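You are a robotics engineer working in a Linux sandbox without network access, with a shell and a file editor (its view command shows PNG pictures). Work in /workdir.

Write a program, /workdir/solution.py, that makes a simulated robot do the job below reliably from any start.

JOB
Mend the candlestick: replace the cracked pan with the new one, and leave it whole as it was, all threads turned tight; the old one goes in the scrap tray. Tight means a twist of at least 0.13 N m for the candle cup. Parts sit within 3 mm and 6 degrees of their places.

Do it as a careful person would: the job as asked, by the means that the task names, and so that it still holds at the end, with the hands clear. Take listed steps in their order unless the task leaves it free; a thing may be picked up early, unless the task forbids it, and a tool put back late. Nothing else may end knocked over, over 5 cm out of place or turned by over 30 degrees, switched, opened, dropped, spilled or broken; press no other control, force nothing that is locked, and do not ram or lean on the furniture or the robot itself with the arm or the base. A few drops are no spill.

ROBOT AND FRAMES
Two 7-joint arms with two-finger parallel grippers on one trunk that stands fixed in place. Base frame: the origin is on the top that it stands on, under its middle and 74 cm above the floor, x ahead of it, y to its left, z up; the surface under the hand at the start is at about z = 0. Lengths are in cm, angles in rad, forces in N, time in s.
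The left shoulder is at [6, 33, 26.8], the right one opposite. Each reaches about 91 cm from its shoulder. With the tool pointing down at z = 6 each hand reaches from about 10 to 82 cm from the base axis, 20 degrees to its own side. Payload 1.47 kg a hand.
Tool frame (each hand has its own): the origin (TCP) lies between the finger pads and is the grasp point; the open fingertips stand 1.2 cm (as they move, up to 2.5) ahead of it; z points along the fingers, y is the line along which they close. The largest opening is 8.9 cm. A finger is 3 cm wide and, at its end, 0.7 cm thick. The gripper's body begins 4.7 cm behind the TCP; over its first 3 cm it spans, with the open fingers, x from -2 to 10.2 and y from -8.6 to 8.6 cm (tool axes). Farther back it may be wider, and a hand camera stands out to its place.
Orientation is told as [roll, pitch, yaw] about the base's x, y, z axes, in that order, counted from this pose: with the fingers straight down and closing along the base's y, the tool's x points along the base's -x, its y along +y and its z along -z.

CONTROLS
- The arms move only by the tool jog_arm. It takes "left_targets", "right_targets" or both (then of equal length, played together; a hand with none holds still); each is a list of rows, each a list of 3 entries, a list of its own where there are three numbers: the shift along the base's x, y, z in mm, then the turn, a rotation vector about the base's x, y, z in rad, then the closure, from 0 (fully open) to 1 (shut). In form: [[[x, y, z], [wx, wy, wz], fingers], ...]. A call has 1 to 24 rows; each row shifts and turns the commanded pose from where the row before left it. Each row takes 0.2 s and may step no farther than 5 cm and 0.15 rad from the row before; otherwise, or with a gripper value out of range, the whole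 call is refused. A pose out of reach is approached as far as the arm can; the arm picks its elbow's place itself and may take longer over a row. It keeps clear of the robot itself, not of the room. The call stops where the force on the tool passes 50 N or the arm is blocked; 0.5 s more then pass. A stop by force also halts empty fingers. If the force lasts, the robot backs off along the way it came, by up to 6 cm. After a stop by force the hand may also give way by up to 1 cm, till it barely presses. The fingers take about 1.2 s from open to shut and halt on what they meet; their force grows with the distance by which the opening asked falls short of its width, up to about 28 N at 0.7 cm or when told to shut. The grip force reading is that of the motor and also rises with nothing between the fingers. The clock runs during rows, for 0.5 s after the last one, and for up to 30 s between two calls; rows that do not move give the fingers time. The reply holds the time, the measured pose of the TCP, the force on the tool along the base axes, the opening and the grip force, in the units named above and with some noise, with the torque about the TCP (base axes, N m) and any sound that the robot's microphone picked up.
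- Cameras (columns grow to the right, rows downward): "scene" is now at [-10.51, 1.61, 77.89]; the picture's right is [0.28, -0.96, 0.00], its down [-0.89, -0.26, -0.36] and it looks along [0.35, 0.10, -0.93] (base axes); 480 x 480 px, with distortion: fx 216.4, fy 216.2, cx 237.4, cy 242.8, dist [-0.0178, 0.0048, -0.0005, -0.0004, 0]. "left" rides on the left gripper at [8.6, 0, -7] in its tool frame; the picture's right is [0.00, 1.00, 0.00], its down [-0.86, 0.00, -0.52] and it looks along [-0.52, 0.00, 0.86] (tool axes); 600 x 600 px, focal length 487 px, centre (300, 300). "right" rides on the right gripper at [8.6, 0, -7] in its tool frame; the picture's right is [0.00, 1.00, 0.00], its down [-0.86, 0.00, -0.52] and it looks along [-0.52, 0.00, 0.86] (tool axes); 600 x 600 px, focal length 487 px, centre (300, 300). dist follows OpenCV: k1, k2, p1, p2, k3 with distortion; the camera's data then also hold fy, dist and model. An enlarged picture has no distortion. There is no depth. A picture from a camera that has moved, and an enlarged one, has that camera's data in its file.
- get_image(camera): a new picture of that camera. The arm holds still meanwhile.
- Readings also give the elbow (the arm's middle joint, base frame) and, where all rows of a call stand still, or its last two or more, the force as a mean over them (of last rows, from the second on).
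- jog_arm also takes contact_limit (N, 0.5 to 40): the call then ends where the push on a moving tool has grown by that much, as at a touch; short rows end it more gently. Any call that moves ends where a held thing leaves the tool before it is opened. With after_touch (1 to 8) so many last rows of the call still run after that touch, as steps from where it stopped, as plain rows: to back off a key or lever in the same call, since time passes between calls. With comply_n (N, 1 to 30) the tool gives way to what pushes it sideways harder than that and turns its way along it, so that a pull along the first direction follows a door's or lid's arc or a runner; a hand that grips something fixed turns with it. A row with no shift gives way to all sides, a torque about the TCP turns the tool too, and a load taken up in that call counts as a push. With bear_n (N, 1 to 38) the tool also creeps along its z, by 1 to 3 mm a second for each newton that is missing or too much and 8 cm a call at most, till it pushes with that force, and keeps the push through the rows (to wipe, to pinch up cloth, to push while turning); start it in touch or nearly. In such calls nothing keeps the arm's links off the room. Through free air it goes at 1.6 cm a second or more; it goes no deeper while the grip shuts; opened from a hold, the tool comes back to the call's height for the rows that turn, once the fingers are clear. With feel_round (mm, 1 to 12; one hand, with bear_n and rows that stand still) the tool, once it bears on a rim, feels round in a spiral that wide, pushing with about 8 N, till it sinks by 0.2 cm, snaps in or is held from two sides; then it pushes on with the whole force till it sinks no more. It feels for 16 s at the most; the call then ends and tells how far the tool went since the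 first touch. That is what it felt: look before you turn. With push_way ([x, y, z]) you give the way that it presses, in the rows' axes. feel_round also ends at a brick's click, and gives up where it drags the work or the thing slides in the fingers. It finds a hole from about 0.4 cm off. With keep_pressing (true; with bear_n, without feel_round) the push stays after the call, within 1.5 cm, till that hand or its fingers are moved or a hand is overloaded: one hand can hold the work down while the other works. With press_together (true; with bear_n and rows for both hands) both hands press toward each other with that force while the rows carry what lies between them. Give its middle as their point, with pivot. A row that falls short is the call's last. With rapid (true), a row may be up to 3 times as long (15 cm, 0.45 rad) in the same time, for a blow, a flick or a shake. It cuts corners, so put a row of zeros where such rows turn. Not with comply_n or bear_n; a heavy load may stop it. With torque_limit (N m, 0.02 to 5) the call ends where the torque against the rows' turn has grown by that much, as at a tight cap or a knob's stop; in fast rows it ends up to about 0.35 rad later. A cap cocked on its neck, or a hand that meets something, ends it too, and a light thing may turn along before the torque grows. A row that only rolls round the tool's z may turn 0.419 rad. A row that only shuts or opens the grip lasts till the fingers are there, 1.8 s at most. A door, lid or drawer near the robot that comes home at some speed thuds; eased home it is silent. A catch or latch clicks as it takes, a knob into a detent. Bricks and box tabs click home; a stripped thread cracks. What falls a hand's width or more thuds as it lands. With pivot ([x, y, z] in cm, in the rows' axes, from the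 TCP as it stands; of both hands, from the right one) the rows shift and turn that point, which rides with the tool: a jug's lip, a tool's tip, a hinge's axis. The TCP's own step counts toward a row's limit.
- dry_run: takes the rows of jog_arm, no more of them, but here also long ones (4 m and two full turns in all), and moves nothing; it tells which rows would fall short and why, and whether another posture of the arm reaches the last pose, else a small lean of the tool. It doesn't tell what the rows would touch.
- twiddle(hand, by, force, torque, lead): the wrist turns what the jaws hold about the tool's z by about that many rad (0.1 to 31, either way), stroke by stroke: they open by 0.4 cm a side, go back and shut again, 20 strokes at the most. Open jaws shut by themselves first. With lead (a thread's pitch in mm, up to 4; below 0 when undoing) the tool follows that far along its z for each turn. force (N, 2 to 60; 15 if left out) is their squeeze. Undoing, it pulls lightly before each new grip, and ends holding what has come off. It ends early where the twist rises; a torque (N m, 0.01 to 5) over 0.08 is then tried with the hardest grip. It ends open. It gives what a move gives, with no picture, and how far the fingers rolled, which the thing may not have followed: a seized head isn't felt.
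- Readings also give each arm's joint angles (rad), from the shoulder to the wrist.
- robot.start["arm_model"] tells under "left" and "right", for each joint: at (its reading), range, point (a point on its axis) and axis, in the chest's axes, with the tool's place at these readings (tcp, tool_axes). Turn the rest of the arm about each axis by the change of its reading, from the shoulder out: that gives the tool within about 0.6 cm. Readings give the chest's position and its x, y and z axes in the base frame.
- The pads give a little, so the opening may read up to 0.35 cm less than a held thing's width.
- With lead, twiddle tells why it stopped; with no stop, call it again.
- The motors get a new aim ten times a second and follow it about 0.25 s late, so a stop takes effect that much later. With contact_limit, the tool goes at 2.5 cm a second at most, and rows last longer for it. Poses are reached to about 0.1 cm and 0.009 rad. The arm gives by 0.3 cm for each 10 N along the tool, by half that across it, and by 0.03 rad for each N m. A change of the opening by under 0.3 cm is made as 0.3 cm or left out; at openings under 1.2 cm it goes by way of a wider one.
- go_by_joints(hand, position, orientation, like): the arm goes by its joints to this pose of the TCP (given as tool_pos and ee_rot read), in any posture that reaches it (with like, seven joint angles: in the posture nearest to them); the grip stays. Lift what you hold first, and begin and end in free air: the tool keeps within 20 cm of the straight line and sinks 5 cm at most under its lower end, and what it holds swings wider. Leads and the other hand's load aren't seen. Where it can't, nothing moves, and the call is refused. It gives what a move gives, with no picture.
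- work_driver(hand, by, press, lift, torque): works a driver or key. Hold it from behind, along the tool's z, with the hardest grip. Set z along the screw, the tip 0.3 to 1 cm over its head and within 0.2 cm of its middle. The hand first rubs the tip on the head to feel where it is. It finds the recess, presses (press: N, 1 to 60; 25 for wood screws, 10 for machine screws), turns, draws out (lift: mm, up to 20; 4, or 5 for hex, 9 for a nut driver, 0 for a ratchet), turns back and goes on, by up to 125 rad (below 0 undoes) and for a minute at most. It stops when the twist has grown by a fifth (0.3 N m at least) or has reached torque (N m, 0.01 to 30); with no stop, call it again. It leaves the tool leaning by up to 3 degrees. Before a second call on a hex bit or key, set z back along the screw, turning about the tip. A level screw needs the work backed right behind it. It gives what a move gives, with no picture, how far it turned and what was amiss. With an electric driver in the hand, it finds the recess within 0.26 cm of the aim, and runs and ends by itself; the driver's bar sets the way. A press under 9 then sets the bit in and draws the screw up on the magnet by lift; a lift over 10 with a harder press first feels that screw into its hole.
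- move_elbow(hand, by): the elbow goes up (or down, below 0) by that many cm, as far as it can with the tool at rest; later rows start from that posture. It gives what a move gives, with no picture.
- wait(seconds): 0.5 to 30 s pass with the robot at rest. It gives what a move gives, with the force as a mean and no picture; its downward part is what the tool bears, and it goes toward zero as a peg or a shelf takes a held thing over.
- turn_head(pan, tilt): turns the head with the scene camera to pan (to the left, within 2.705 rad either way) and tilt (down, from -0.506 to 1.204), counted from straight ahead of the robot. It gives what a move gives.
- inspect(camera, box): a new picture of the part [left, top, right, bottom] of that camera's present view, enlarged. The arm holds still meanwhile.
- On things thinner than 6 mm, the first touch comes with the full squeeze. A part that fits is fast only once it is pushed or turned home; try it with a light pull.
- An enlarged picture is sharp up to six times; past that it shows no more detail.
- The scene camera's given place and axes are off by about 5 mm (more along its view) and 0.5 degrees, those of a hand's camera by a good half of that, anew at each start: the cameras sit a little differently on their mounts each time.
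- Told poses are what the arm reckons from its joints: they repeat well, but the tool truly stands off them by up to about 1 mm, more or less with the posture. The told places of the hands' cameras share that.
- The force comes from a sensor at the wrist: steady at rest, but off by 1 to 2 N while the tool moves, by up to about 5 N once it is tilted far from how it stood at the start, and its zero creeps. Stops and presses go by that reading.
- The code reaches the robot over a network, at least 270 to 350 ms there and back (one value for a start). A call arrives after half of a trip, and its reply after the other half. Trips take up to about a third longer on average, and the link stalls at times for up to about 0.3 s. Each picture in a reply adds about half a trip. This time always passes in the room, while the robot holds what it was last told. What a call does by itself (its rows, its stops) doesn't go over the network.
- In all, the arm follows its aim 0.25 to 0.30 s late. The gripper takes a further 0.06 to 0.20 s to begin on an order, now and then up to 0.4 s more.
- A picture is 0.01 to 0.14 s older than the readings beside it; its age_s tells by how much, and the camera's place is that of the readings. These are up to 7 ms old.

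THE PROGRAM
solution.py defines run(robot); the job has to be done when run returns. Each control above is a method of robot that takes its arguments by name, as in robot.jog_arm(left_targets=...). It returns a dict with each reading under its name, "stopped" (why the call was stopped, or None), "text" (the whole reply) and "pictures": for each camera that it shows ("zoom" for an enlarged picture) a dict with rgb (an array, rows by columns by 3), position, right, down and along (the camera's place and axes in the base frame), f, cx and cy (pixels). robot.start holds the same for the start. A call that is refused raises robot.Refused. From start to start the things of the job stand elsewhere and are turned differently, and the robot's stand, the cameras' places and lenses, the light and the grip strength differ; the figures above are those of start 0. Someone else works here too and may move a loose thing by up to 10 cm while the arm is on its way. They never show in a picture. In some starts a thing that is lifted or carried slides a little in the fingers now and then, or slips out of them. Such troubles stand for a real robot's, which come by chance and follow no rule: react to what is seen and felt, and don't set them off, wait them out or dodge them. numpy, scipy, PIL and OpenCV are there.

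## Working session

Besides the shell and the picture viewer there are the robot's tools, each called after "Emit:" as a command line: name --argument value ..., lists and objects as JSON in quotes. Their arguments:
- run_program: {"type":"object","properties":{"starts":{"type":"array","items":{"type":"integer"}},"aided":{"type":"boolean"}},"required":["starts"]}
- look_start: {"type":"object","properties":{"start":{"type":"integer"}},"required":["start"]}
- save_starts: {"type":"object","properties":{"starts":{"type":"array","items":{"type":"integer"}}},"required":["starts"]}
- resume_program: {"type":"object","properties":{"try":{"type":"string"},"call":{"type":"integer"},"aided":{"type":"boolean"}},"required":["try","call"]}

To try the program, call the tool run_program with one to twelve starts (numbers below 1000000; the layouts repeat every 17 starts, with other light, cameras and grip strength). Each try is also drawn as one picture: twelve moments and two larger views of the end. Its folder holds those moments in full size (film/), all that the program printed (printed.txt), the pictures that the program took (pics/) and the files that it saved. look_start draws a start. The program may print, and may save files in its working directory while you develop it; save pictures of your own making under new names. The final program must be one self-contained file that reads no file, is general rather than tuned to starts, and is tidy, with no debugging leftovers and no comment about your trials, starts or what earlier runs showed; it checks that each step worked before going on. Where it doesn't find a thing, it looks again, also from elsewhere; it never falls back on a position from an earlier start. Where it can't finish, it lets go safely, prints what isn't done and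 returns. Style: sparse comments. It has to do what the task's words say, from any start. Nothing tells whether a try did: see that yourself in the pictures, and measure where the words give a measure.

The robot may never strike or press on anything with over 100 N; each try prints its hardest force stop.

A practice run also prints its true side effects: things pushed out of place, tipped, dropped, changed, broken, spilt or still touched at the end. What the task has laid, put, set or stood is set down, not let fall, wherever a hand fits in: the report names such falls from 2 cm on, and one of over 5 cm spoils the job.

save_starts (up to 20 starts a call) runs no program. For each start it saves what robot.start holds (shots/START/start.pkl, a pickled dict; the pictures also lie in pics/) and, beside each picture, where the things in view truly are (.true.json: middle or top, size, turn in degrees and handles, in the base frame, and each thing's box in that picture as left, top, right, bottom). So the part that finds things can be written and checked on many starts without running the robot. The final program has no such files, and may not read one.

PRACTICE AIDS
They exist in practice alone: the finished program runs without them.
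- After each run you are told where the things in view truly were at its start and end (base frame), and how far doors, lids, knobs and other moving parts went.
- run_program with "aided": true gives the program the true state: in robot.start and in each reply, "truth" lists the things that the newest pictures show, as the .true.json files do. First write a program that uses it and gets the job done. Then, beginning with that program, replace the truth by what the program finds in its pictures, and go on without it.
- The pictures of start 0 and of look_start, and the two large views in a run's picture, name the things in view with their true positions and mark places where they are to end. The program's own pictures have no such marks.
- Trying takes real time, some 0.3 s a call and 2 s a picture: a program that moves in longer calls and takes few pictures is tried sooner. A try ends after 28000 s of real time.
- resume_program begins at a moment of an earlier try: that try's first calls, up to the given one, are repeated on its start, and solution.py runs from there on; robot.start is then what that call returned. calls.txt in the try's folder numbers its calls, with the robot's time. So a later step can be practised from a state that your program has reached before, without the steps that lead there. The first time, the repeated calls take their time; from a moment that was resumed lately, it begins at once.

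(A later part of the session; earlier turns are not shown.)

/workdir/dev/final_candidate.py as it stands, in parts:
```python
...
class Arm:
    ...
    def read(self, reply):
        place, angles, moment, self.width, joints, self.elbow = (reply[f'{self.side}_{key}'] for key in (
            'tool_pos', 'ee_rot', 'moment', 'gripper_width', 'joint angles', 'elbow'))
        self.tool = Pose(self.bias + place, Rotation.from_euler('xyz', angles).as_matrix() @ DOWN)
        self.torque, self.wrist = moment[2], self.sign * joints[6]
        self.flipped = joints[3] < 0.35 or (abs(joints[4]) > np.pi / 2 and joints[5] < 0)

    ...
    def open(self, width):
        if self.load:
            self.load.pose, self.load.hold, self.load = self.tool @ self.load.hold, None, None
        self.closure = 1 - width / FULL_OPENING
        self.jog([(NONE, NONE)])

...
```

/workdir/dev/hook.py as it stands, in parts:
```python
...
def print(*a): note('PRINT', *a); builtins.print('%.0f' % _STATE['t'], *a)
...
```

Emit:
run_program --starts '[234,235,236,237,238,239,240,241,242,243,244,245]'

```text
start 234: the program ran to its end; ended at 784 s after 455 calls; force stops 0; side effects: none; picture: runs/074_start234/film.png
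truly, at the start (base frame, cm): candlestick stem middle [37.2, 5.3, 7.6], turned -100.0 degrees; new pan middle [18.2, 2.9, 1.5], turned 102.0 degrees; red candle middle [37.2, 5.3, 21.0], turned -100.0 degrees; candle cup middle [37.2, 5.3, 15.3], turned -100.0 degrees; cracked pan middle [37.2, 5.3, 13.4], turned -100.0 degrees; scrap tray top [26.1, -11.9, 1.3], turned -151.0 degrees; candlestick leaflet middle [58.8, -8.0, 13.3], turned -84.0 degrees; scrap tray middle [26.1, -11.9, 2.2], turned -151.0 degrees; candlestick project board middle [31.3, -4.3, 1.5], turned -92.0 degrees
truly, at the end (base frame, cm): candlestick stem middle [37.2, 5.2, 7.6], turned -102.0 degrees; new pan middle [37.1, 5.2, 13.4], turned 46.0 degrees; red candle middle [37.1, 5.2, 21.0], turned -101.0 degrees; candle cup middle [37.2, 5.2, 15.3], turned 179.0 degrees; cracked pan middle [26.2, -11.8, 2.0], turned -124.0 degrees; scrap tray top [26.2, -11.9, 1.3], turned -151.0 degrees; candlestick leaflet middle [58.8, -8.0, 13.3], turned -84.0 degrees; candlestick project board middle [31.3, -4.3, 1.5], turned -92.0 degrees; scrap tray middle [26.2, -11.9, 2.2], turned -151.0 degrees
The candlestick is mended.

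start 235: the program ran to its end; ended at 739 s after 427 calls; force stops 0; side effects: none; picture: runs/074_start235/film.png
truly, at the start (base frame, cm): candlestick stem middle [32.9, 4.4, 7.6], turned -67.0 degrees; new pan middle [24.2, 23.7, 1.6], turned -31.0 degrees; red candle middle [32.9, 4.4, 21.0], turned -67.0 degrees; candle cup middle [32.9, 4.4, 15.3], turned -67.0 degrees; cracked pan middle [32.9, 4.4, 13.4], turned -67.0 degrees; scrap tray top [25.4, -17.0, 1.3], turned -97.0 degrees; candlestick leaflet middle [62.0, 2.4, 13.3], turned -90.0 degrees; candlestick project board middle [31.7, 0.3, 1.5], turned -97.0 degrees; scrap tray middle [25.4, -17.0, 2.2], turned -97.0 degrees
truly, at the end (base frame, cm): candlestick stem middle [32.8, 4.3, 7.6], turned -69.0 degrees; new pan middle [32.9, 4.3, 13.4], turned 39.0 degrees; red candle middle [32.8, 4.3, 21.0], turned -68.0 degrees; candle cup middle [32.8, 4.3, 15.3], turned 29.0 degrees; cracked pan middle [25.4, -17.0, 2.0], turned -53.0 degrees; scrap tray top [25.4, -17.1, 1.3], turned -97.0 degrees; candlestick project board middle [31.7, 0.3, 1.5], turned -97.0 degrees; candlestick leaflet middle [62.0, 2.4, 13.3], turned -90.0 degrees
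The candlestick is mended.

start 236: the program ran to its end; ended at 728 s after 426 calls; force stops 0; side effects: none; picture: runs/074_start236/film.png
truly, at the start (base frame, cm): candlestick stem middle [33.0, 9.6, 7.6], turned -156.0 degrees; new pan middle [20.1, 15.6, 1.6], turned -55.0 degrees; red candle middle [33.0, 9.6, 21.0], turned -156.0 degrees; candle cup middle [33.0, 9.6, 15.3], turned -156.0 degrees; cracked pan middle [33.0, 9.6, 13.4], turned -156.0 degrees; scrap tray top [23.8, -12.1, 1.3], turned -99.0 degrees
truly, at the end (base frame, cm): candlestick stem middle [33.0, 9.5, 7.6], turned -159.0 degrees; new pan middle [33.1, 9.5, 13.4], turned -40.0 degrees; red candle middle [33.0, 9.5, 21.0], turned -156.0 degrees; candle cup middle [33.0, 9.5, 15.3], turned 106.0 degrees; cracked pan middle [23.5, -12.1, 2.0], turned -161.0 degrees; scrap tray top [23.9, -12.1, 1.3], turned -99.0 degrees; candlestick project board middle [30.6, 5.1, 1.5], turned -99.0 degrees; candlestick leaflet middle [60.5, 4.9, 13.3], turned -91.0 degrees
The candlestick is mended.

start 237: the program ran to its end; ended at 674 s after 417 calls; force stops 0; side effects: none; picture: runs/074_start237/film.png
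truly, at the start (base frame, cm): candlestick stem middle [31.8, -7.6, 7.6], turned -46.0 degrees; new pan middle [19.7, 11.0, 1.6], turned -56.0 degrees; red candle middle [31.8, -7.6, 21.0], turned -46.0 degrees; candle cup middle [31.8, -7.6, 15.3], turned -46.0 degrees; cracked pan middle [31.8, -7.6, 13.4], turned -46.0 degrees; scrap tray top [26.5, -30.6, 1.3], turned -93.0 degrees; candlestick project board middle [31.4, -12.8, 1.5], turned -93.0 degrees; candlestick leaflet middle [60.3, -15.9, 13.3], turned -93.0 degrees
truly, at the end (base frame, cm): candlestick stem middle [31.7, -7.7, 7.6], turned -49.0 degrees; new pan middle [31.7, -7.6, 13.4], turned -36.0 degrees; red candle middle [31.7, -7.6, 21.0], turned -46.0 degrees; candle cup middle [31.7, -7.7, 15.3], turned 56.0 degrees; cracked pan middle [26.3, -30.7, 2.0], turned 10.0 degrees; scrap tray top [26.5, -30.6, 1.3], turned -93.0 degrees; candlestick project board middle [31.4, -12.9, 1.5], turned -93.0 degrees; scrap tray middle [26.5, -30.6, 2.2], turned -93.0 degrees; candlestick leaflet middle [60.3, -15.9, 13.3], turned -93.0 degrees
The candlestick is mended.

start 238: the program ran to its end; ended at 833 s after 516 calls; force stops 0; side effects: none; picture: runs/074_start238/film.png
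truly, at the start (base frame, cm): candlestick stem middle [20.4, 3.6, 7.6], turned -83.0 degrees; new pan middle [24.7, 31.3, 1.6], turned -53.0 degrees; red candle middle [20.4, 3.6, 21.0], turned -83.0 degrees; candle cup middle [20.4, 3.6, 15.3], turned -83.0 degrees; cracked pan middle [20.4, 3.6, 13.4], turned -83.0 degrees; scrap tray top [22.4, -12.4, 1.3], turned -91.0 degrees; candlestick leaflet middle [52.5, 0.6, 13.3], turned -88.0 degrees; scrap tray middle [22.4, -12.4, 2.2], turned -91.0 degrees; candlestick project board middle [26.6, 5.5, 1.5], turned -91.0 degrees
truly, at the end (base frame, cm): candlestick stem middle [20.1, 3.5, 7.6], turned -87.0 degrees; new pan middle [20.2, 3.5, 13.4], turned -9.0 degrees; red candle middle [20.1, 3.5, 21.0], turned -81.0 degrees; candle cup middle [20.1, 3.5, 15.3], turned -143.0 degrees; cracked pan middle [22.0, -12.6, 2.0], turned -54.0 degrees; scrap tray top [22.4, -12.4, 1.3], turned -91.0 degrees; candlestick project board middle [26.6, 5.5, 1.5], turned -91.0 degrees; scrap tray middle [22.4, -12.4, 2.2], turned -91.0 degrees
The left elbow would swing too wide.
The candle cup has moved.
The candlestick is mended.

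start 239: the program ran to its end; ended at 689 s after 417 calls; force stops 0; side effects: none; picture: runs/074_start239/film.png
truly, at the start (base frame, cm): candlestick stem middle [36.2, -4.1, 7.6], turned -112.0 degrees; new pan middle [31.3, 9.4, 1.6], turned 134.0 degrees; red candle middle [36.2, -4.1, 21.0], turned -112.0 degrees; candle cup middle [36.2, -4.1, 15.3], turned -112.0 degrees; cracked pan middle [36.2, -4.1, 13.4], turned -112.0 degrees; scrap tray top [19.3, -12.6, 1.3], turned 179.0 degrees; mirror leaflet middle [62.9, -7.0, 81.3], turned -90.0 degrees; candlestick leaflet middle [60.3, -15.9, 13.3], turned -88.0 degrees; candlestick project board middle [31.7, -9.8, 1.5], turned -94.0 degrees
truly, at the end (base frame, cm): candlestick stem middle [36.1, -4.2, 7.6], turned -114.0 degrees; new pan middle [36.1, -4.2, 13.4], turned 112.0 degrees; red candle middle [36.1, -4.2, 21.0], turned -113.0 degrees; candle cup middle [36.1, -4.2, 15.3], turned -14.0 degrees; cracked pan middle [19.2, -12.6, 2.0], turned -146.0 degrees; scrap tray top [19.3, -12.6, 1.3], turned 179.0 degrees; candlestick project board middle [31.7, -9.8, 1.5], turned -94.0 degrees; candlestick leaflet middle [60.3, -15.9, 13.3], turned -88.0 degrees; scrap tray middle [19.3, -12.6, 2.2], turned 179.0 degrees; mirror leaflet middle [62.9, -7.0, 81.3], turned -90.0 degrees
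The candlestick is mended.

start 240: the program ran to its end; ended at 709 s after 415 calls; force stops 0; side effects: none; picture: runs/074_start240/film.png
truly, at the start (base frame, cm): candlestick stem middle [23.9, -2.6, 7.6], turned -127.0 degrees; new pan middle [29.7, 16.8, 1.6], turned -167.0 degrees; red candle middle [23.9, -2.6, 21.0], turned -127.0 degrees; candle cup middle [23.9, -2.6, 15.3], turned -127.0 degrees; cracked pan middle [23.9, -2.6, 13.4], turned -127.0 degrees; scrap tray top [25.3, -23.5, 1.3], turned -92.0 degrees; candlestick leaflet middle [59.0, 0.8, 13.3], turned -86.0 degrees; scrap tray middle [25.3, -23.5, 2.2], turned -92.0 degrees; candlestick project board middle [29.8, -5.6, 1.5], turned -92.0 degrees
truly, at the end (base frame, cm): candlestick stem middle [23.9, -2.6, 7.6], turned -128.0 degrees; new pan middle [23.8, -2.6, 13.4], turned -173.0 degrees; red candle middle [23.9, -2.5, 21.0], turned -142.0 degrees; candle cup middle [23.9, -2.6, 15.3], turned -28.0 degrees; cracked pan middle [25.2, -23.5, 2.0], turned -66.0 degrees; scrap tray top [25.3, -23.5, 1.3], turned -92.0 degrees; candlestick project board middle [29.8, -5.6, 1.5], turned -92.0 degrees; scrap tray middle [25.3, -23.5, 2.2], turned -92.0 degrees
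The candlestick is mended.

start 241: the program ran to its end; ended at 843 s after 454 calls; force stops 0; side effects: none; picture: runs/074_start241/film.png
truly, at the start (base frame, cm): candlestick stem middle [26.1, 0.7, 7.6], turned -90.0 degrees; new pan middle [24.9, 20.3, 1.6], turned -100.0 degrees; red candle middle [26.1, 0.7, 21.0], turned -90.0 degrees; candle cup middle [26.1, 0.7, 15.3], turned -90.0 degrees; cracked pan middle [26.1, 0.7, 13.4], turned -90.0 degrees; scrap tray top [23.7, -21.5, 1.3], turned -100.0 degrees
truly, at the end (base frame, cm): candlestick stem middle [26.0, 0.7, 7.6], turned -91.0 degrees; new pan middle [26.1, 0.8, 13.4], turned -147.0 degrees; red candle middle [26.1, 0.7, 21.0], turned -56.0 degrees; candle cup middle [26.0, 0.7, 15.3], turned 136.0 degrees; cracked pan middle [23.6, -21.5, 2.0], turned -69.0 degrees; scrap tray top [23.7, -21.5, 1.3], turned -100.0 degrees; candlestick project board middle [30.8, -4.5, 1.5], turned -100.0 degrees
The candle cup has moved.
The candlestick is mended.

start 242: the program ran to its end; ended at 709 s after 414 calls; force stops 0; side effects: none; picture: runs/074_start242/film.png
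truly, at the start (base frame, cm): candlestick stem middle [37.6, 1.2, 7.6], turned -128.0 degrees; new pan middle [21.3, 11.2, 1.6], turned 78.0 degrees; red candle middle [37.6, 1.2, 21.0], turned -128.0 degrees; candle cup middle [37.6, 1.2, 15.3], turned -128.0 degrees; cracked pan middle [37.6, 1.2, 13.4], turned -128.0 degrees; scrap tray top [27.9, -16.1, 1.3], turned -89.0 degrees; scrap tray middle [27.9, -16.1, 2.2], turned -89.0 degrees; candlestick leaflet middle [57.9, -2.3, 13.3], turned -90.0 degrees; candlestick project board middle [31.7, 2.0, 1.5], turned -89.0 degrees
truly, at the end (base frame, cm): candlestick stem middle [37.7, 1.2, 7.6], turned -128.0 degrees; new pan middle [37.7, 1.2, 13.4], turned 42.0 degrees; red candle middle [37.6, 1.2, 21.0], turned -127.0 degrees; candle cup middle [37.7, 1.2, 15.3], turned -28.0 degrees; cracked pan middle [27.9, -16.1, 2.0], turned -113.0 degrees; scrap tray top [28.0, -16.1, 1.3], turned -89.0 degrees; candlestick leaflet middle [57.9, -2.3, 13.3], turned -90.0 degrees; candlestick project board middle [31.7, 2.0, 1.5], turned -89.0 degrees; scrap tray middle [28.0, -16.1, 2.2], turned -89.0 degrees
The candlestick is mended.

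start 243: the program ran to its end; ended at 719 s after 420 calls; force stops 0; side effects: none; picture: runs/074_start243/film.png
truly, at the start (base frame, cm): candlestick stem middle [35.2, 8.9, 7.6], turned -104.0 degrees; new pan middle [23.3, 9.2, 1.6], turned 153.0 degrees; red candle middle [35.2, 8.9, 21.0], turned -104.0 degrees; candle cup middle [35.2, 8.9, 15.3], turned -104.0 degrees; cracked pan middle [35.2, 8.9, 13.4], turned -104.0 degrees; scrap tray top [27.8, -11.3, 1.3], turned -91.0 degrees; candlestick leaflet middle [58.4, 0.5, 13.3], turned -89.0 degrees; scrap tray middle [27.8, -11.3, 2.2], turned -91.0 degrees; candlestick project board middle [32.2, 6.6, 1.5], turned -91.0 degrees
truly, at the end (base frame, cm): candlestick stem middle [35.2, 8.8, 7.6], turned -106.0 degrees; new pan middle [35.2, 8.7, 13.4], turned 143.0 degrees; red candle middle [35.2, 8.8, 21.0], turned -126.0 degrees; candle cup middle [35.2, 8.8, 15.3], turned -7.0 degrees; cracked pan middle [27.5, -11.3, 2.0], turned -97.0 degrees; scrap tray top [27.9, -11.3, 1.3], turned -91.0 degrees; candlestick leaflet middle [58.4, 0.5, 13.3], turned -89.0 degrees; candlestick project board middle [32.2, 6.6, 1.5], turned -91.0 degrees; scrap tray middle [27.9, -11.3, 2.2], turned -91.0 degrees
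The candlestick is mended.

start 244: the program ran to its end; ended at 774 s after 450 calls; force stops 0; side effects: none; picture: runs/074_start244/film.png
truly, at the start (base frame, cm): candlestick stem middle [30.6, 6.5, 7.6], turned -105.0 degrees; new pan middle [24.1, 28.5, 1.6], turned 147.0 degrees; red candle middle [30.6, 6.5, 21.0], turned -105.0 degrees; candle cup middle [30.6, 6.5, 15.3], turned -105.0 degrees; cracked pan middle [30.6, 6.5, 13.4], turned -105.0 degrees; scrap tray top [23.5, -7.2, 1.3], turned -100.0 degrees; scrap tray middle [23.5, -7.2, 2.2], turned -100.0 degrees; candlestick project board middle [30.5, 9.9, 1.5], turned -100.0 degrees
truly, at the end (base frame, cm): candlestick stem middle [30.6, 6.4, 7.6], turned -106.0 degrees; new pan middle [30.6, 6.4, 13.4], turned 114.0 degrees; red candle middle [30.6, 6.5, 21.0], turned -105.0 degrees; candle cup middle [30.6, 6.4, 15.3], turned 166.0 degrees; cracked pan middle [23.5, -7.4, 2.0], turned -101.0 degrees; scrap tray top [23.5, -7.2, 1.3], turned -100.0 degrees; candlestick project board middle [30.5, 9.8, 1.5], turned -100.0 degrees; scrap tray middle [23.5, -7.2, 2.2], turned -100.0 degrees; candlestick leaflet middle [61.9, 1.6, 13.3], turned -90.0 degrees
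The new pan has moved.
The candlestick is mended.

start 245: the program ran to its end; ended at 707 s after 412 calls; force stops 0; side effects: none; picture: runs/074_start245/film.png
truly, at the start (base frame, cm): candlestick stem middle [29.1, 3.5, 7.6], turned -94.0 degrees; new pan middle [15.8, 5.7, 1.6], turned 80.0 degrees; red candle middle [29.1, 3.5, 21.0], turned -94.0 degrees; candle cup middle [29.1, 3.5, 15.3], turned -94.0 degrees; cracked pan middle [29.1, 3.5, 13.4], turned -94.0 degrees; scrap tray top [22.0, -11.0, 1.3], turned -94.0 degrees; candlestick leaflet middle [55.9, 3.5, 13.3], turned -87.0 degrees; scrap tray middle [22.0, -11.0, 2.2], turned -94.0 degrees
truly, at the end (base frame, cm): candlestick stem middle [29.0, 3.3, 7.6], turned -97.0 degrees; new pan middle [29.0, 3.3, 13.4], turned 61.0 degrees; red candle middle [29.0, 3.3, 21.0], turned -151.0 degrees; candle cup middle [29.0, 3.3, 15.3], turned -177.0 degrees; cracked pan middle [21.7, -10.9, 2.0], turned -78.0 degrees; scrap tray top [22.0, -11.0, 1.3], turned -94.0 degrees; candlestick project board middle [27.4, 6.6, 1.5], turned -94.0 degrees; candlestick leaflet middle [55.9, 3.5, 13.3], turned -87.0 degrees; scrap tray middle [22.0, -11.0, 2.2], turned -94.0 degrees
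The candlestick is mended.
```

```bash
cd /workdir && cp solution.py dev/final_candidate.py && md5sum solution.py
```

```text
67987aec75c5ee407dc1c2f6b0d44ec6  solution.py
```

Emit:
run_program --starts '[246,247,248,249,250,251,252,253,254,255,256,257]'

```text
start 246: the program ran to its end; ended at 685 s after 413 calls; force stops 0; side effects: none; picture: runs/075_start246/film.png
truly, at the start (base frame, cm): candlestick stem middle [25.1, -8.6, 7.6], turned -94.0 degrees; new pan middle [25.9, 18.9, 1.6], turned -17.0 degrees; red candle middle [25.1, -8.6, 21.0], turned -94.0 degrees; candle cup middle [25.1, -8.6, 15.3], turned -94.0 degrees; cracked pan middle [25.1, -8.6, 13.4], turned -94.0 degrees; scrap tray top [21.7, -22.0, 1.3], turned -93.0 degrees; candlestick leaflet middle [56.7, -1.8, 13.3], turned -89.0 degrees; candlestick project board middle [26.7, -4.2, 1.5], turned -93.0 degrees; scrap tray middle [21.7, -22.0, 2.2], turned -93.0 degrees
truly, at the end (base frame, cm): candlestick stem middle [24.9, -8.7, 7.6], turned -97.0 degrees; new pan middle [24.9, -8.7, 13.4], turned -95.0 degrees; red candle middle [24.9, -8.7, 21.0], turned -99.0 degrees; candle cup middle [24.9, -8.7, 15.3], turned -5.0 degrees; cracked pan middle [21.6, -21.7, 2.0], turned 1.0 degrees; scrap tray top [21.7, -22.0, 1.3], turned -93.0 degrees; candlestick project board middle [26.7, -4.2, 1.5], turned -93.0 degrees; scrap tray middle [21.7, -22.0, 2.2], turned -93.0 degrees
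The candlestick is mended.

start 247: the program ran to its end; ended at 791 s after 464 calls; force stops 0; side effects: none; picture: runs/075_start247/film.png
truly, at the start (base frame, cm): candlestick stem middle [24.3, 2.3, 7.6], turned -81.0 degrees; new pan middle [20.3, 19.0, 1.6], turned 36.0 degrees; red candle middle [24.3, 2.3, 21.0], turned -81.0 degrees; candle cup middle [24.3, 2.3, 15.3], turned -81.0 degrees; cracked pan middle [24.3, 2.3, 13.4], turned -81.0 degrees; scrap tray top [21.3, -20.1, 1.3], turned -92.0 degrees; candlestick leaflet middle [52.2, -2.8, 13.3], turned -91.0 degrees
truly, at the end (base frame, cm): candlestick stem middle [24.3, 2.2, 7.6], turned -81.0 degrees; new pan middle [24.3, 2.2, 13.4], turned -16.0 degrees; red candle middle [24.3, 2.2, 21.0], turned -81.0 degrees; candle cup middle [24.3, 2.2, 15.3], turned 26.0 degrees; cracked pan middle [21.1, -20.0, 2.0], turned -26.0 degrees; scrap tray top [21.4, -20.2, 1.3], turned -92.0 degrees; candlestick project board middle [26.0, -2.3, 1.5], turned -92.0 degrees; candlestick leaflet middle [52.2, -2.8, 13.3], turned -91.0 degrees
The new pan has moved.
The candlestick is mended.

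start 248: the program ran to its end; ended at 764 s after 440 calls; force stops 0; side effects: none; picture: runs/075_start248/film.png
truly, at the start (base frame, cm): candlestick stem middle [33.8, 6.1, 7.6], turned -47.0 degrees; new pan middle [18.7, 1.6, 1.5], turned -37.0 degrees; red candle middle [33.8, 6.1, 21.0], turned -47.0 degrees; candle cup middle [33.8, 6.1, 15.3], turned -47.0 degrees; cracked pan middle [33.8, 6.1, 13.4], turned -47.0 degrees; scrap tray top [27.1, -15.5, 1.3], turned -93.0 degrees; candlestick leaflet middle [58.7, 13.2, 13.3], turned -87.0 degrees; candlestick project board middle [32.0, 2.3, 1.5], turned -93.0 degrees; scrap tray middle [27.1, -15.5, 2.2], turned -93.0 degrees
truly, at the end (base frame, cm): candlestick stem middle [33.8, 6.0, 7.6], turned -48.0 degrees; new pan middle [33.8, 6.0, 13.4], turned -82.0 degrees; red candle middle [33.7, 6.0, 21.0], turned -116.0 degrees; candle cup middle [33.8, 6.0, 15.3], turned -132.0 degrees; cracked pan middle [26.7, -15.6, 2.0], turned -80.0 degrees; scrap tray top [27.1, -15.5, 1.3], turned -93.0 degrees; candlestick project board middle [32.0, 2.3, 1.5], turned -93.0 degrees; candlestick leaflet middle [58.7, 13.2, 13.3], turned -87.0 degrees
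The candlestick is mended.

start 249: the program ran to its end; ended at 758 s after 441 calls; force stops 0; side effects: none; picture: runs/075_start249/film.png
truly, at the start (base frame, cm): candlestick stem middle [26.7, 1.9, 7.6], turned -116.0 degrees; new pan middle [31.3, 14.1, 1.6], turned 124.0 degrees; red candle middle [26.7, 1.9, 21.0], turned -116.0 degrees; candle cup middle [26.7, 1.9, 15.3], turned -116.0 degrees; cracked pan middle [26.7, 1.9, 13.4], turned -116.0 degrees; scrap tray top [24.8, -19.3, 1.3], turned -96.0 degrees; candlestick leaflet middle [59.6, -7.5, 13.3], turned -88.0 degrees; candlestick project board middle [30.8, -1.8, 1.5], turned -96.0 degrees
truly, at the end (base frame, cm): candlestick stem middle [26.7, 1.9, 7.6], turned -117.0 degrees; new pan middle [26.8, 1.8, 13.4], turned 129.0 degrees; red candle middle [26.7, 1.9, 21.0], turned 174.0 degrees; candle cup middle [26.7, 1.9, 15.3], turned -7.0 degrees; cracked pan middle [24.7, -19.4, 2.0], turned -107.0 degrees; scrap tray top [24.8, -19.3, 1.3], turned -96.0 degrees; candlestick project board middle [30.8, -1.8, 1.5], turned -96.0 degrees; scrap tray middle [24.8, -19.3, 2.2], turned -96.0 degrees
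The new pan has moved.
The candlestick is mended.

start 250: the program ran to its end; ended at 808 s after 479 calls; force stops 0; side effects: none; picture: runs/075_start250/film.png
truly, at the start (base frame, cm): candlestick stem middle [24.6, -3.7, 7.6], turned -112.0 degrees; new pan middle [30.5, 20.2, 1.6], turned -150.0 degrees; red candle middle [24.6, -3.7, 21.0], turned -112.0 degrees; candle cup middle [24.6, -3.7, 15.3], turned -112.0 degrees; cracked pan middle [24.6, -3.7, 13.4], turned -112.0 degrees; scrap tray top [24.7, -20.9, 1.3], turned -97.0 degrees; candlestick leaflet middle [60.0, -0.8, 13.3], turned -86.0 degrees; candlestick project board middle [30.8, -3.5, 1.5], turned -97.0 degrees; scrap tray middle [24.7, -20.9, 2.2], turned -97.0 degrees
truly, at the end (base frame, cm): candlestick stem middle [24.7, -3.7, 7.6], turned -112.0 degrees; new pan middle [24.7, -3.6, 13.4], turned 129.0 degrees; red candle middle [24.7, -3.7, 21.0], turned -118.0 degrees; candle cup middle [24.7, -3.7, 15.3], turned -8.0 degrees; cracked pan middle [24.5, -20.9, 2.0], turned -81.0 degrees; scrap tray top [24.7, -20.9, 1.3], turned -97.0 degrees; candlestick project board middle [30.8, -3.5, 1.5], turned -97.0 degrees; scrap tray middle [24.7, -20.9, 2.2], turned -97.0 degrees
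The candle cup slipped out of the fingers.
The candlestick is mended.

start 251: the program ran to its end; ended at 905 s after 503 calls; force stops 0; side effects: none; picture: runs/075_start251/film.png
truly, at the start (base frame, cm): candlestick stem middle [37.2, 5.3, 7.6], turned -100.0 degrees; new pan middle [18.2, 2.9, 1.5], turned 102.0 degrees; red candle middle [37.2, 5.3, 21.0], turned -100.0 degrees; candle cup middle [37.2, 5.3, 15.3], turned -100.0 degrees; cracked pan middle [37.2, 5.3, 13.4], turned -100.0 degrees; scrap tray top [26.1, -11.9, 1.3], turned -151.0 degrees; candlestick leaflet middle [58.8, -8.0, 13.3], turned -84.0 degrees; scrap tray middle [26.1, -11.9, 2.2], turned -151.0 degrees; candlestick project board middle [31.3, -4.3, 1.5], turned -92.0 degrees; mirror leaflet middle [62.9, 3.0, 81.3], turned -90.0 degrees
truly, at the end (base frame, cm): candlestick stem middle [37.3, 5.4, 7.6], turned -102.0 degrees; new pan middle [37.3, 5.3, 13.4], turned 70.0 degrees; red candle middle [37.3, 5.3, 21.0], turned -100.0 degrees; candle cup middle [37.3, 5.4, 15.3], turned 1.0 degrees; cracked pan middle [26.1, -11.9, 2.0], turned -171.0 degrees; scrap tray top [26.2, -11.9, 1.3], turned -151.0 degrees; candlestick leaflet middle [58.8, -8.0, 13.3], turned -84.0 degrees; candlestick project board middle [31.3, -4.3, 1.5], turned -92.0 degrees; mirror leaflet middle [62.9, 3.0, 81.3], turned -90.0 degrees; scrap tray middle [26.2, -11.9, 2.2], turned -151.0 degrees
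The candle cup has moved.
The candlestick is mended.

start 252: the program ran to its end; ended at 765 s after 454 calls; force stops 0; side effects: none; picture: runs/075_start252/film.png
truly, at the start (base frame, cm): candlestick stem middle [32.9, 4.3, 7.6], turned -67.0 degrees; new pan middle [24.2, 23.7, 1.6], turned -31.0 degrees; red candle middle [32.9, 4.3, 21.0], turned -67.0 degrees; candle cup middle [32.9, 4.3, 15.3], turned -67.0 degrees; cracked pan middle [32.9, 4.3, 13.4], turned -67.0 degrees; scrap tray top [25.4, -17.0, 1.3], turned -97.0 degrees; candlestick project board middle [31.7, 0.3, 1.5], turned -97.0 degrees; candlestick leaflet middle [62.0, 2.4, 13.3], turned -90.0 degrees; scrap tray middle [25.4, -17.0, 2.2], turned -97.0 degrees
truly, at the end (base frame, cm): candlestick stem middle [32.9, 4.3, 7.6], turned -67.0 degrees; new pan middle [32.9, 4.2, 13.4], turned 41.0 degrees; red candle middle [32.9, 4.3, 21.0], turned -67.0 degrees; candle cup middle [32.9, 4.3, 15.3], turned -130.0 degrees; cracked pan middle [25.2, -16.9, 2.0], turned -65.0 degrees; scrap tray top [25.4, -17.1, 1.3], turned -97.0 degrees; candlestick project board middle [31.7, 0.3, 1.5], turned -97.0 degrees; candlestick leaflet middle [62.0, 2.4, 13.3], turned -90.0 degrees
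The candlestick is mended.

start 253: the program ran to its end; ended at 721 s after 422 calls; force stops 0; side effects: none; picture: runs/075_start253/film.png
truly, at the start (base frame, cm): candlestick stem middle [33.0, 9.6, 7.6], turned -156.0 degrees; new pan middle [20.1, 15.6, 1.6], turned -55.0 degrees; red candle middle [33.0, 9.6, 21.0], turned -156.0 degrees; candle cup middle [33.0, 9.6, 15.3], turned -156.0 degrees; cracked pan middle [33.0, 9.6, 13.4], turned -156.0 degrees; scrap tray top [23.8, -12.1, 1.3], turned -99.0 degrees; scrap tray middle [23.8, -12.1, 2.2], turned -99.0 degrees; candlestick project board middle [30.6, 5.1, 1.5], turned -99.0 degrees; candlestick leaflet middle [60.5, 4.9, 13.3], turned -91.0 degrees
truly, at the end (base frame, cm): candlestick stem middle [33.0, 9.6, 7.6], turned -157.0 degrees; new pan middle [33.0, 9.6, 13.4], turned -60.0 degrees; red candle middle [33.0, 9.6, 21.0], turned -156.0 degrees; candle cup middle [33.0, 9.6, 15.3], turned -47.0 degrees; cracked pan middle [23.8, -12.1, 2.0], turned -126.0 degrees; scrap tray top [23.9, -12.1, 1.3], turned -99.0 degrees; candlestick project board middle [30.6, 5.1, 1.5], turned -99.0 degrees; candlestick leaflet middle [60.5, 4.9, 13.3], turned -91.0 degrees
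The candlestick is mended.

start 254: the program ran to its end; ended at 728 s after 411 calls; force stops 0; side effects: none; picture: runs/075_start254/film.png
truly, at the start (base frame, cm): candlestick stem middle [31.8, -7.6, 7.6], turned -46.0 degrees; new pan middle [19.7, 11.0, 1.6], turned -56.0 degrees; red candle middle [31.8, -7.6, 21.0], turned -46.0 degrees; candle cup middle [31.8, -7.6, 15.3], turned -46.0 degrees; cracked pan middle [31.8, -7.6, 13.4], turned -46.0 degrees; scrap tray top [26.5, -30.6, 1.3], turned -93.0 degrees; scrap tray middle [26.5, -30.6, 2.2], turned -93.0 degrees; candlestick project board middle [31.4, -12.8, 1.5], turned -93.0 degrees; candlestick leaflet middle [60.3, -15.9, 13.3], turned -93.0 degrees
truly, at the end (base frame, cm): candlestick stem middle [31.7, -7.7, 7.6], turned -48.0 degrees; new pan middle [31.7, -7.7, 13.4], turned -47.0 degrees; red candle middle [31.8, -7.7, 21.0], turned -46.0 degrees; candle cup middle [31.7, -7.7, 15.3], turned -132.0 degrees; cracked pan middle [26.2, -30.6, 2.0], turned 10.0 degrees; scrap tray top [26.5, -30.6, 1.3], turned -93.0 degrees; candlestick project board middle [31.4, -12.9, 1.5], turned -93.0 degrees; scrap tray middle [26.5, -30.6, 2.2], turned -93.0 degrees; candlestick leaflet middle [60.3, -15.9, 13.3], turned -93.0 degrees
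The candlestick is mended.

start 255: the program ran to its end; ended at 814 s after 475 calls; force stops 0; side effects: none; picture: runs/075_start255/film.png
truly, at the start (base frame, cm): candlestick stem middle [20.4, 3.6, 7.6], turned -83.0 degrees; new pan middle [24.7, 31.3, 1.6], turned -53.0 degrees; red candle middle [20.4, 3.6, 21.0], turned -83.0 degrees; candle cup middle [20.4, 3.6, 15.3], turned -83.0 degrees; cracked pan middle [20.4, 3.6, 13.4], turned -83.0 degrees; scrap tray top [22.4, -12.4, 1.3], turned -91.0 degrees; candlestick leaflet middle [52.5, 0.6, 13.3], turned -88.0 degrees; candlestick project board middle [26.6, 5.5, 1.5], turned -91.0 degrees; scrap tray middle [22.4, -12.4, 2.2], turned -91.0 degrees
truly, at the end (base frame, cm): candlestick stem middle [20.4, 3.6, 7.6], turned -84.0 degrees; new pan middle [20.5, 3.7, 13.4], turned 21.0 degrees; red candle middle [20.4, 3.6, 21.0], turned -163.0 degrees; candle cup middle [20.4, 3.6, 15.3], turned -158.0 degrees; cracked pan middle [22.2, -12.4, 2.0], turned -54.0 degrees; scrap tray top [22.4, -12.4, 1.3], turned -91.0 degrees; candlestick project board middle [26.6, 5.5, 1.5], turned -91.0 degrees; scrap tray middle [22.4, -12.4, 2.2], turned -91.0 degrees
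The left elbow would swing too wide.
The candlestick is mended.

start 256: the program ran to its end; ended at 961 s after 525 calls; force stops 0; side effects: none; picture: runs/075_start256/film.png
truly, at the start (base frame, cm): candlestick stem middle [36.2, -4.1, 7.6], turned -112.0 degrees; new pan middle [31.3, 9.4, 1.6], turned 134.0 degrees; red candle middle [36.2, -4.1, 21.0], turned -112.0 degrees; candle cup middle [36.2, -4.1, 15.3], turned -112.0 degrees; cracked pan middle [36.2, -4.1, 13.4], turned -112.0 degrees; scrap tray top [19.3, -12.6, 1.3], turned 179.0 degrees
truly, at the end (base frame, cm): candlestick stem middle [36.3, -4.3, 7.6], turned -113.0 degrees; new pan middle [36.2, -4.3, 13.4], turned 113.0 degrees; red candle middle [36.3, -4.3, 21.0], turned -112.0 degrees; candle cup middle [36.3, -4.3, 15.3], turned 77.0 degrees; cracked pan middle [19.3, -12.6, 2.0], turned -146.0 degrees; scrap tray top [19.3, -12.6, 1.3], turned 179.0 degrees; candlestick project board middle [31.7, -9.8, 1.5], turned -94.0 degrees; candlestick leaflet middle [60.3, -15.9, 13.3], turned -88.0 degrees; scrap tray middle [19.3, -12.6, 2.2], turned 179.0 degrees
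The candle cup has moved.
The candlestick is mended.

start 257: the program ran to its end; ended at 774 s after 460 calls; force stops 0; side effects: none; picture: runs/075_start257/film.png
truly, at the start (base frame, cm): candlestick stem middle [23.9, -2.6, 7.6], turned -127.0 degrees; new pan middle [29.7, 16.8, 1.6], turned -167.0 degrees; red candle middle [23.9, -2.6, 21.0], turned -127.0 degrees; candle cup middle [23.9, -2.6, 15.3], turned -127.0 degrees; cracked pan middle [23.9, -2.6, 13.4], turned -127.0 degrees; scrap tray top [25.3, -23.5, 1.3], turned -92.0 degrees; scrap tray middle [25.3, -23.5, 2.2], turned -92.0 degrees; candlestick project board middle [29.8, -5.6, 1.5], turned -92.0 degrees; candlestick leaflet middle [59.0, 0.8, 13.3], turned -86.0 degrees; mirror leaflet middle [62.9, -7.0, 81.3], turned -90.0 degrees
truly, at the end (base frame, cm): candlestick stem middle [23.8, -2.6, 7.6], turned -128.0 degrees; new pan middle [23.8, -2.6, 13.4], turned -173.0 degrees; red candle middle [23.8, -2.6, 21.0], turned -58.0 degrees; candle cup middle [23.8, -2.6, 15.3], turned -34.0 degrees; cracked pan middle [25.3, -23.4, 2.0], turned -66.0 degrees; scrap tray top [25.3, -23.5, 1.3], turned -92.0 degrees; candlestick project board middle [29.8, -5.6, 1.5], turned -92.0 degrees; scrap tray middle [25.3, -23.5, 2.2], turned -92.0 degrees
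The candle cup has moved.
The candlestick is mended.
```

```bash
cd /workdir && md5sum solution.py dev/final_candidate.py && wc -l solution.py && python -c "import ast;ast.parse(open('solution.py').read());print('ok')" && ls runs | tail -30 && ls runs/075_start250 && cat runs/075_start250/printed.txt | tail -60
```

```text
67987aec75c5ee407dc1c2f6b0d44ec6  solution.py
67987aec75c5ee407dc1c2f6b0d44ec6  dev/final_candidate.py
1443 solution.py
ok
073_start214
073_start225
073_start230
073_start231
073_start232
073_start233
074_start234
074_start235
074_start236
074_start237
074_start238
074_start239
074_start240
074_start241
074_start242
074_start243
074_start244
074_start245
075_start246
075_start247
075_start248
075_start249
075_start250
075_start251
075_start252
075_start253
075_start254
075_start255
075_start256
075_start257
calls.txt
film
film.png
pics
printed.txt
solution.py
The candle cup slipped out of the fingers.
The candlestick is mended.
```

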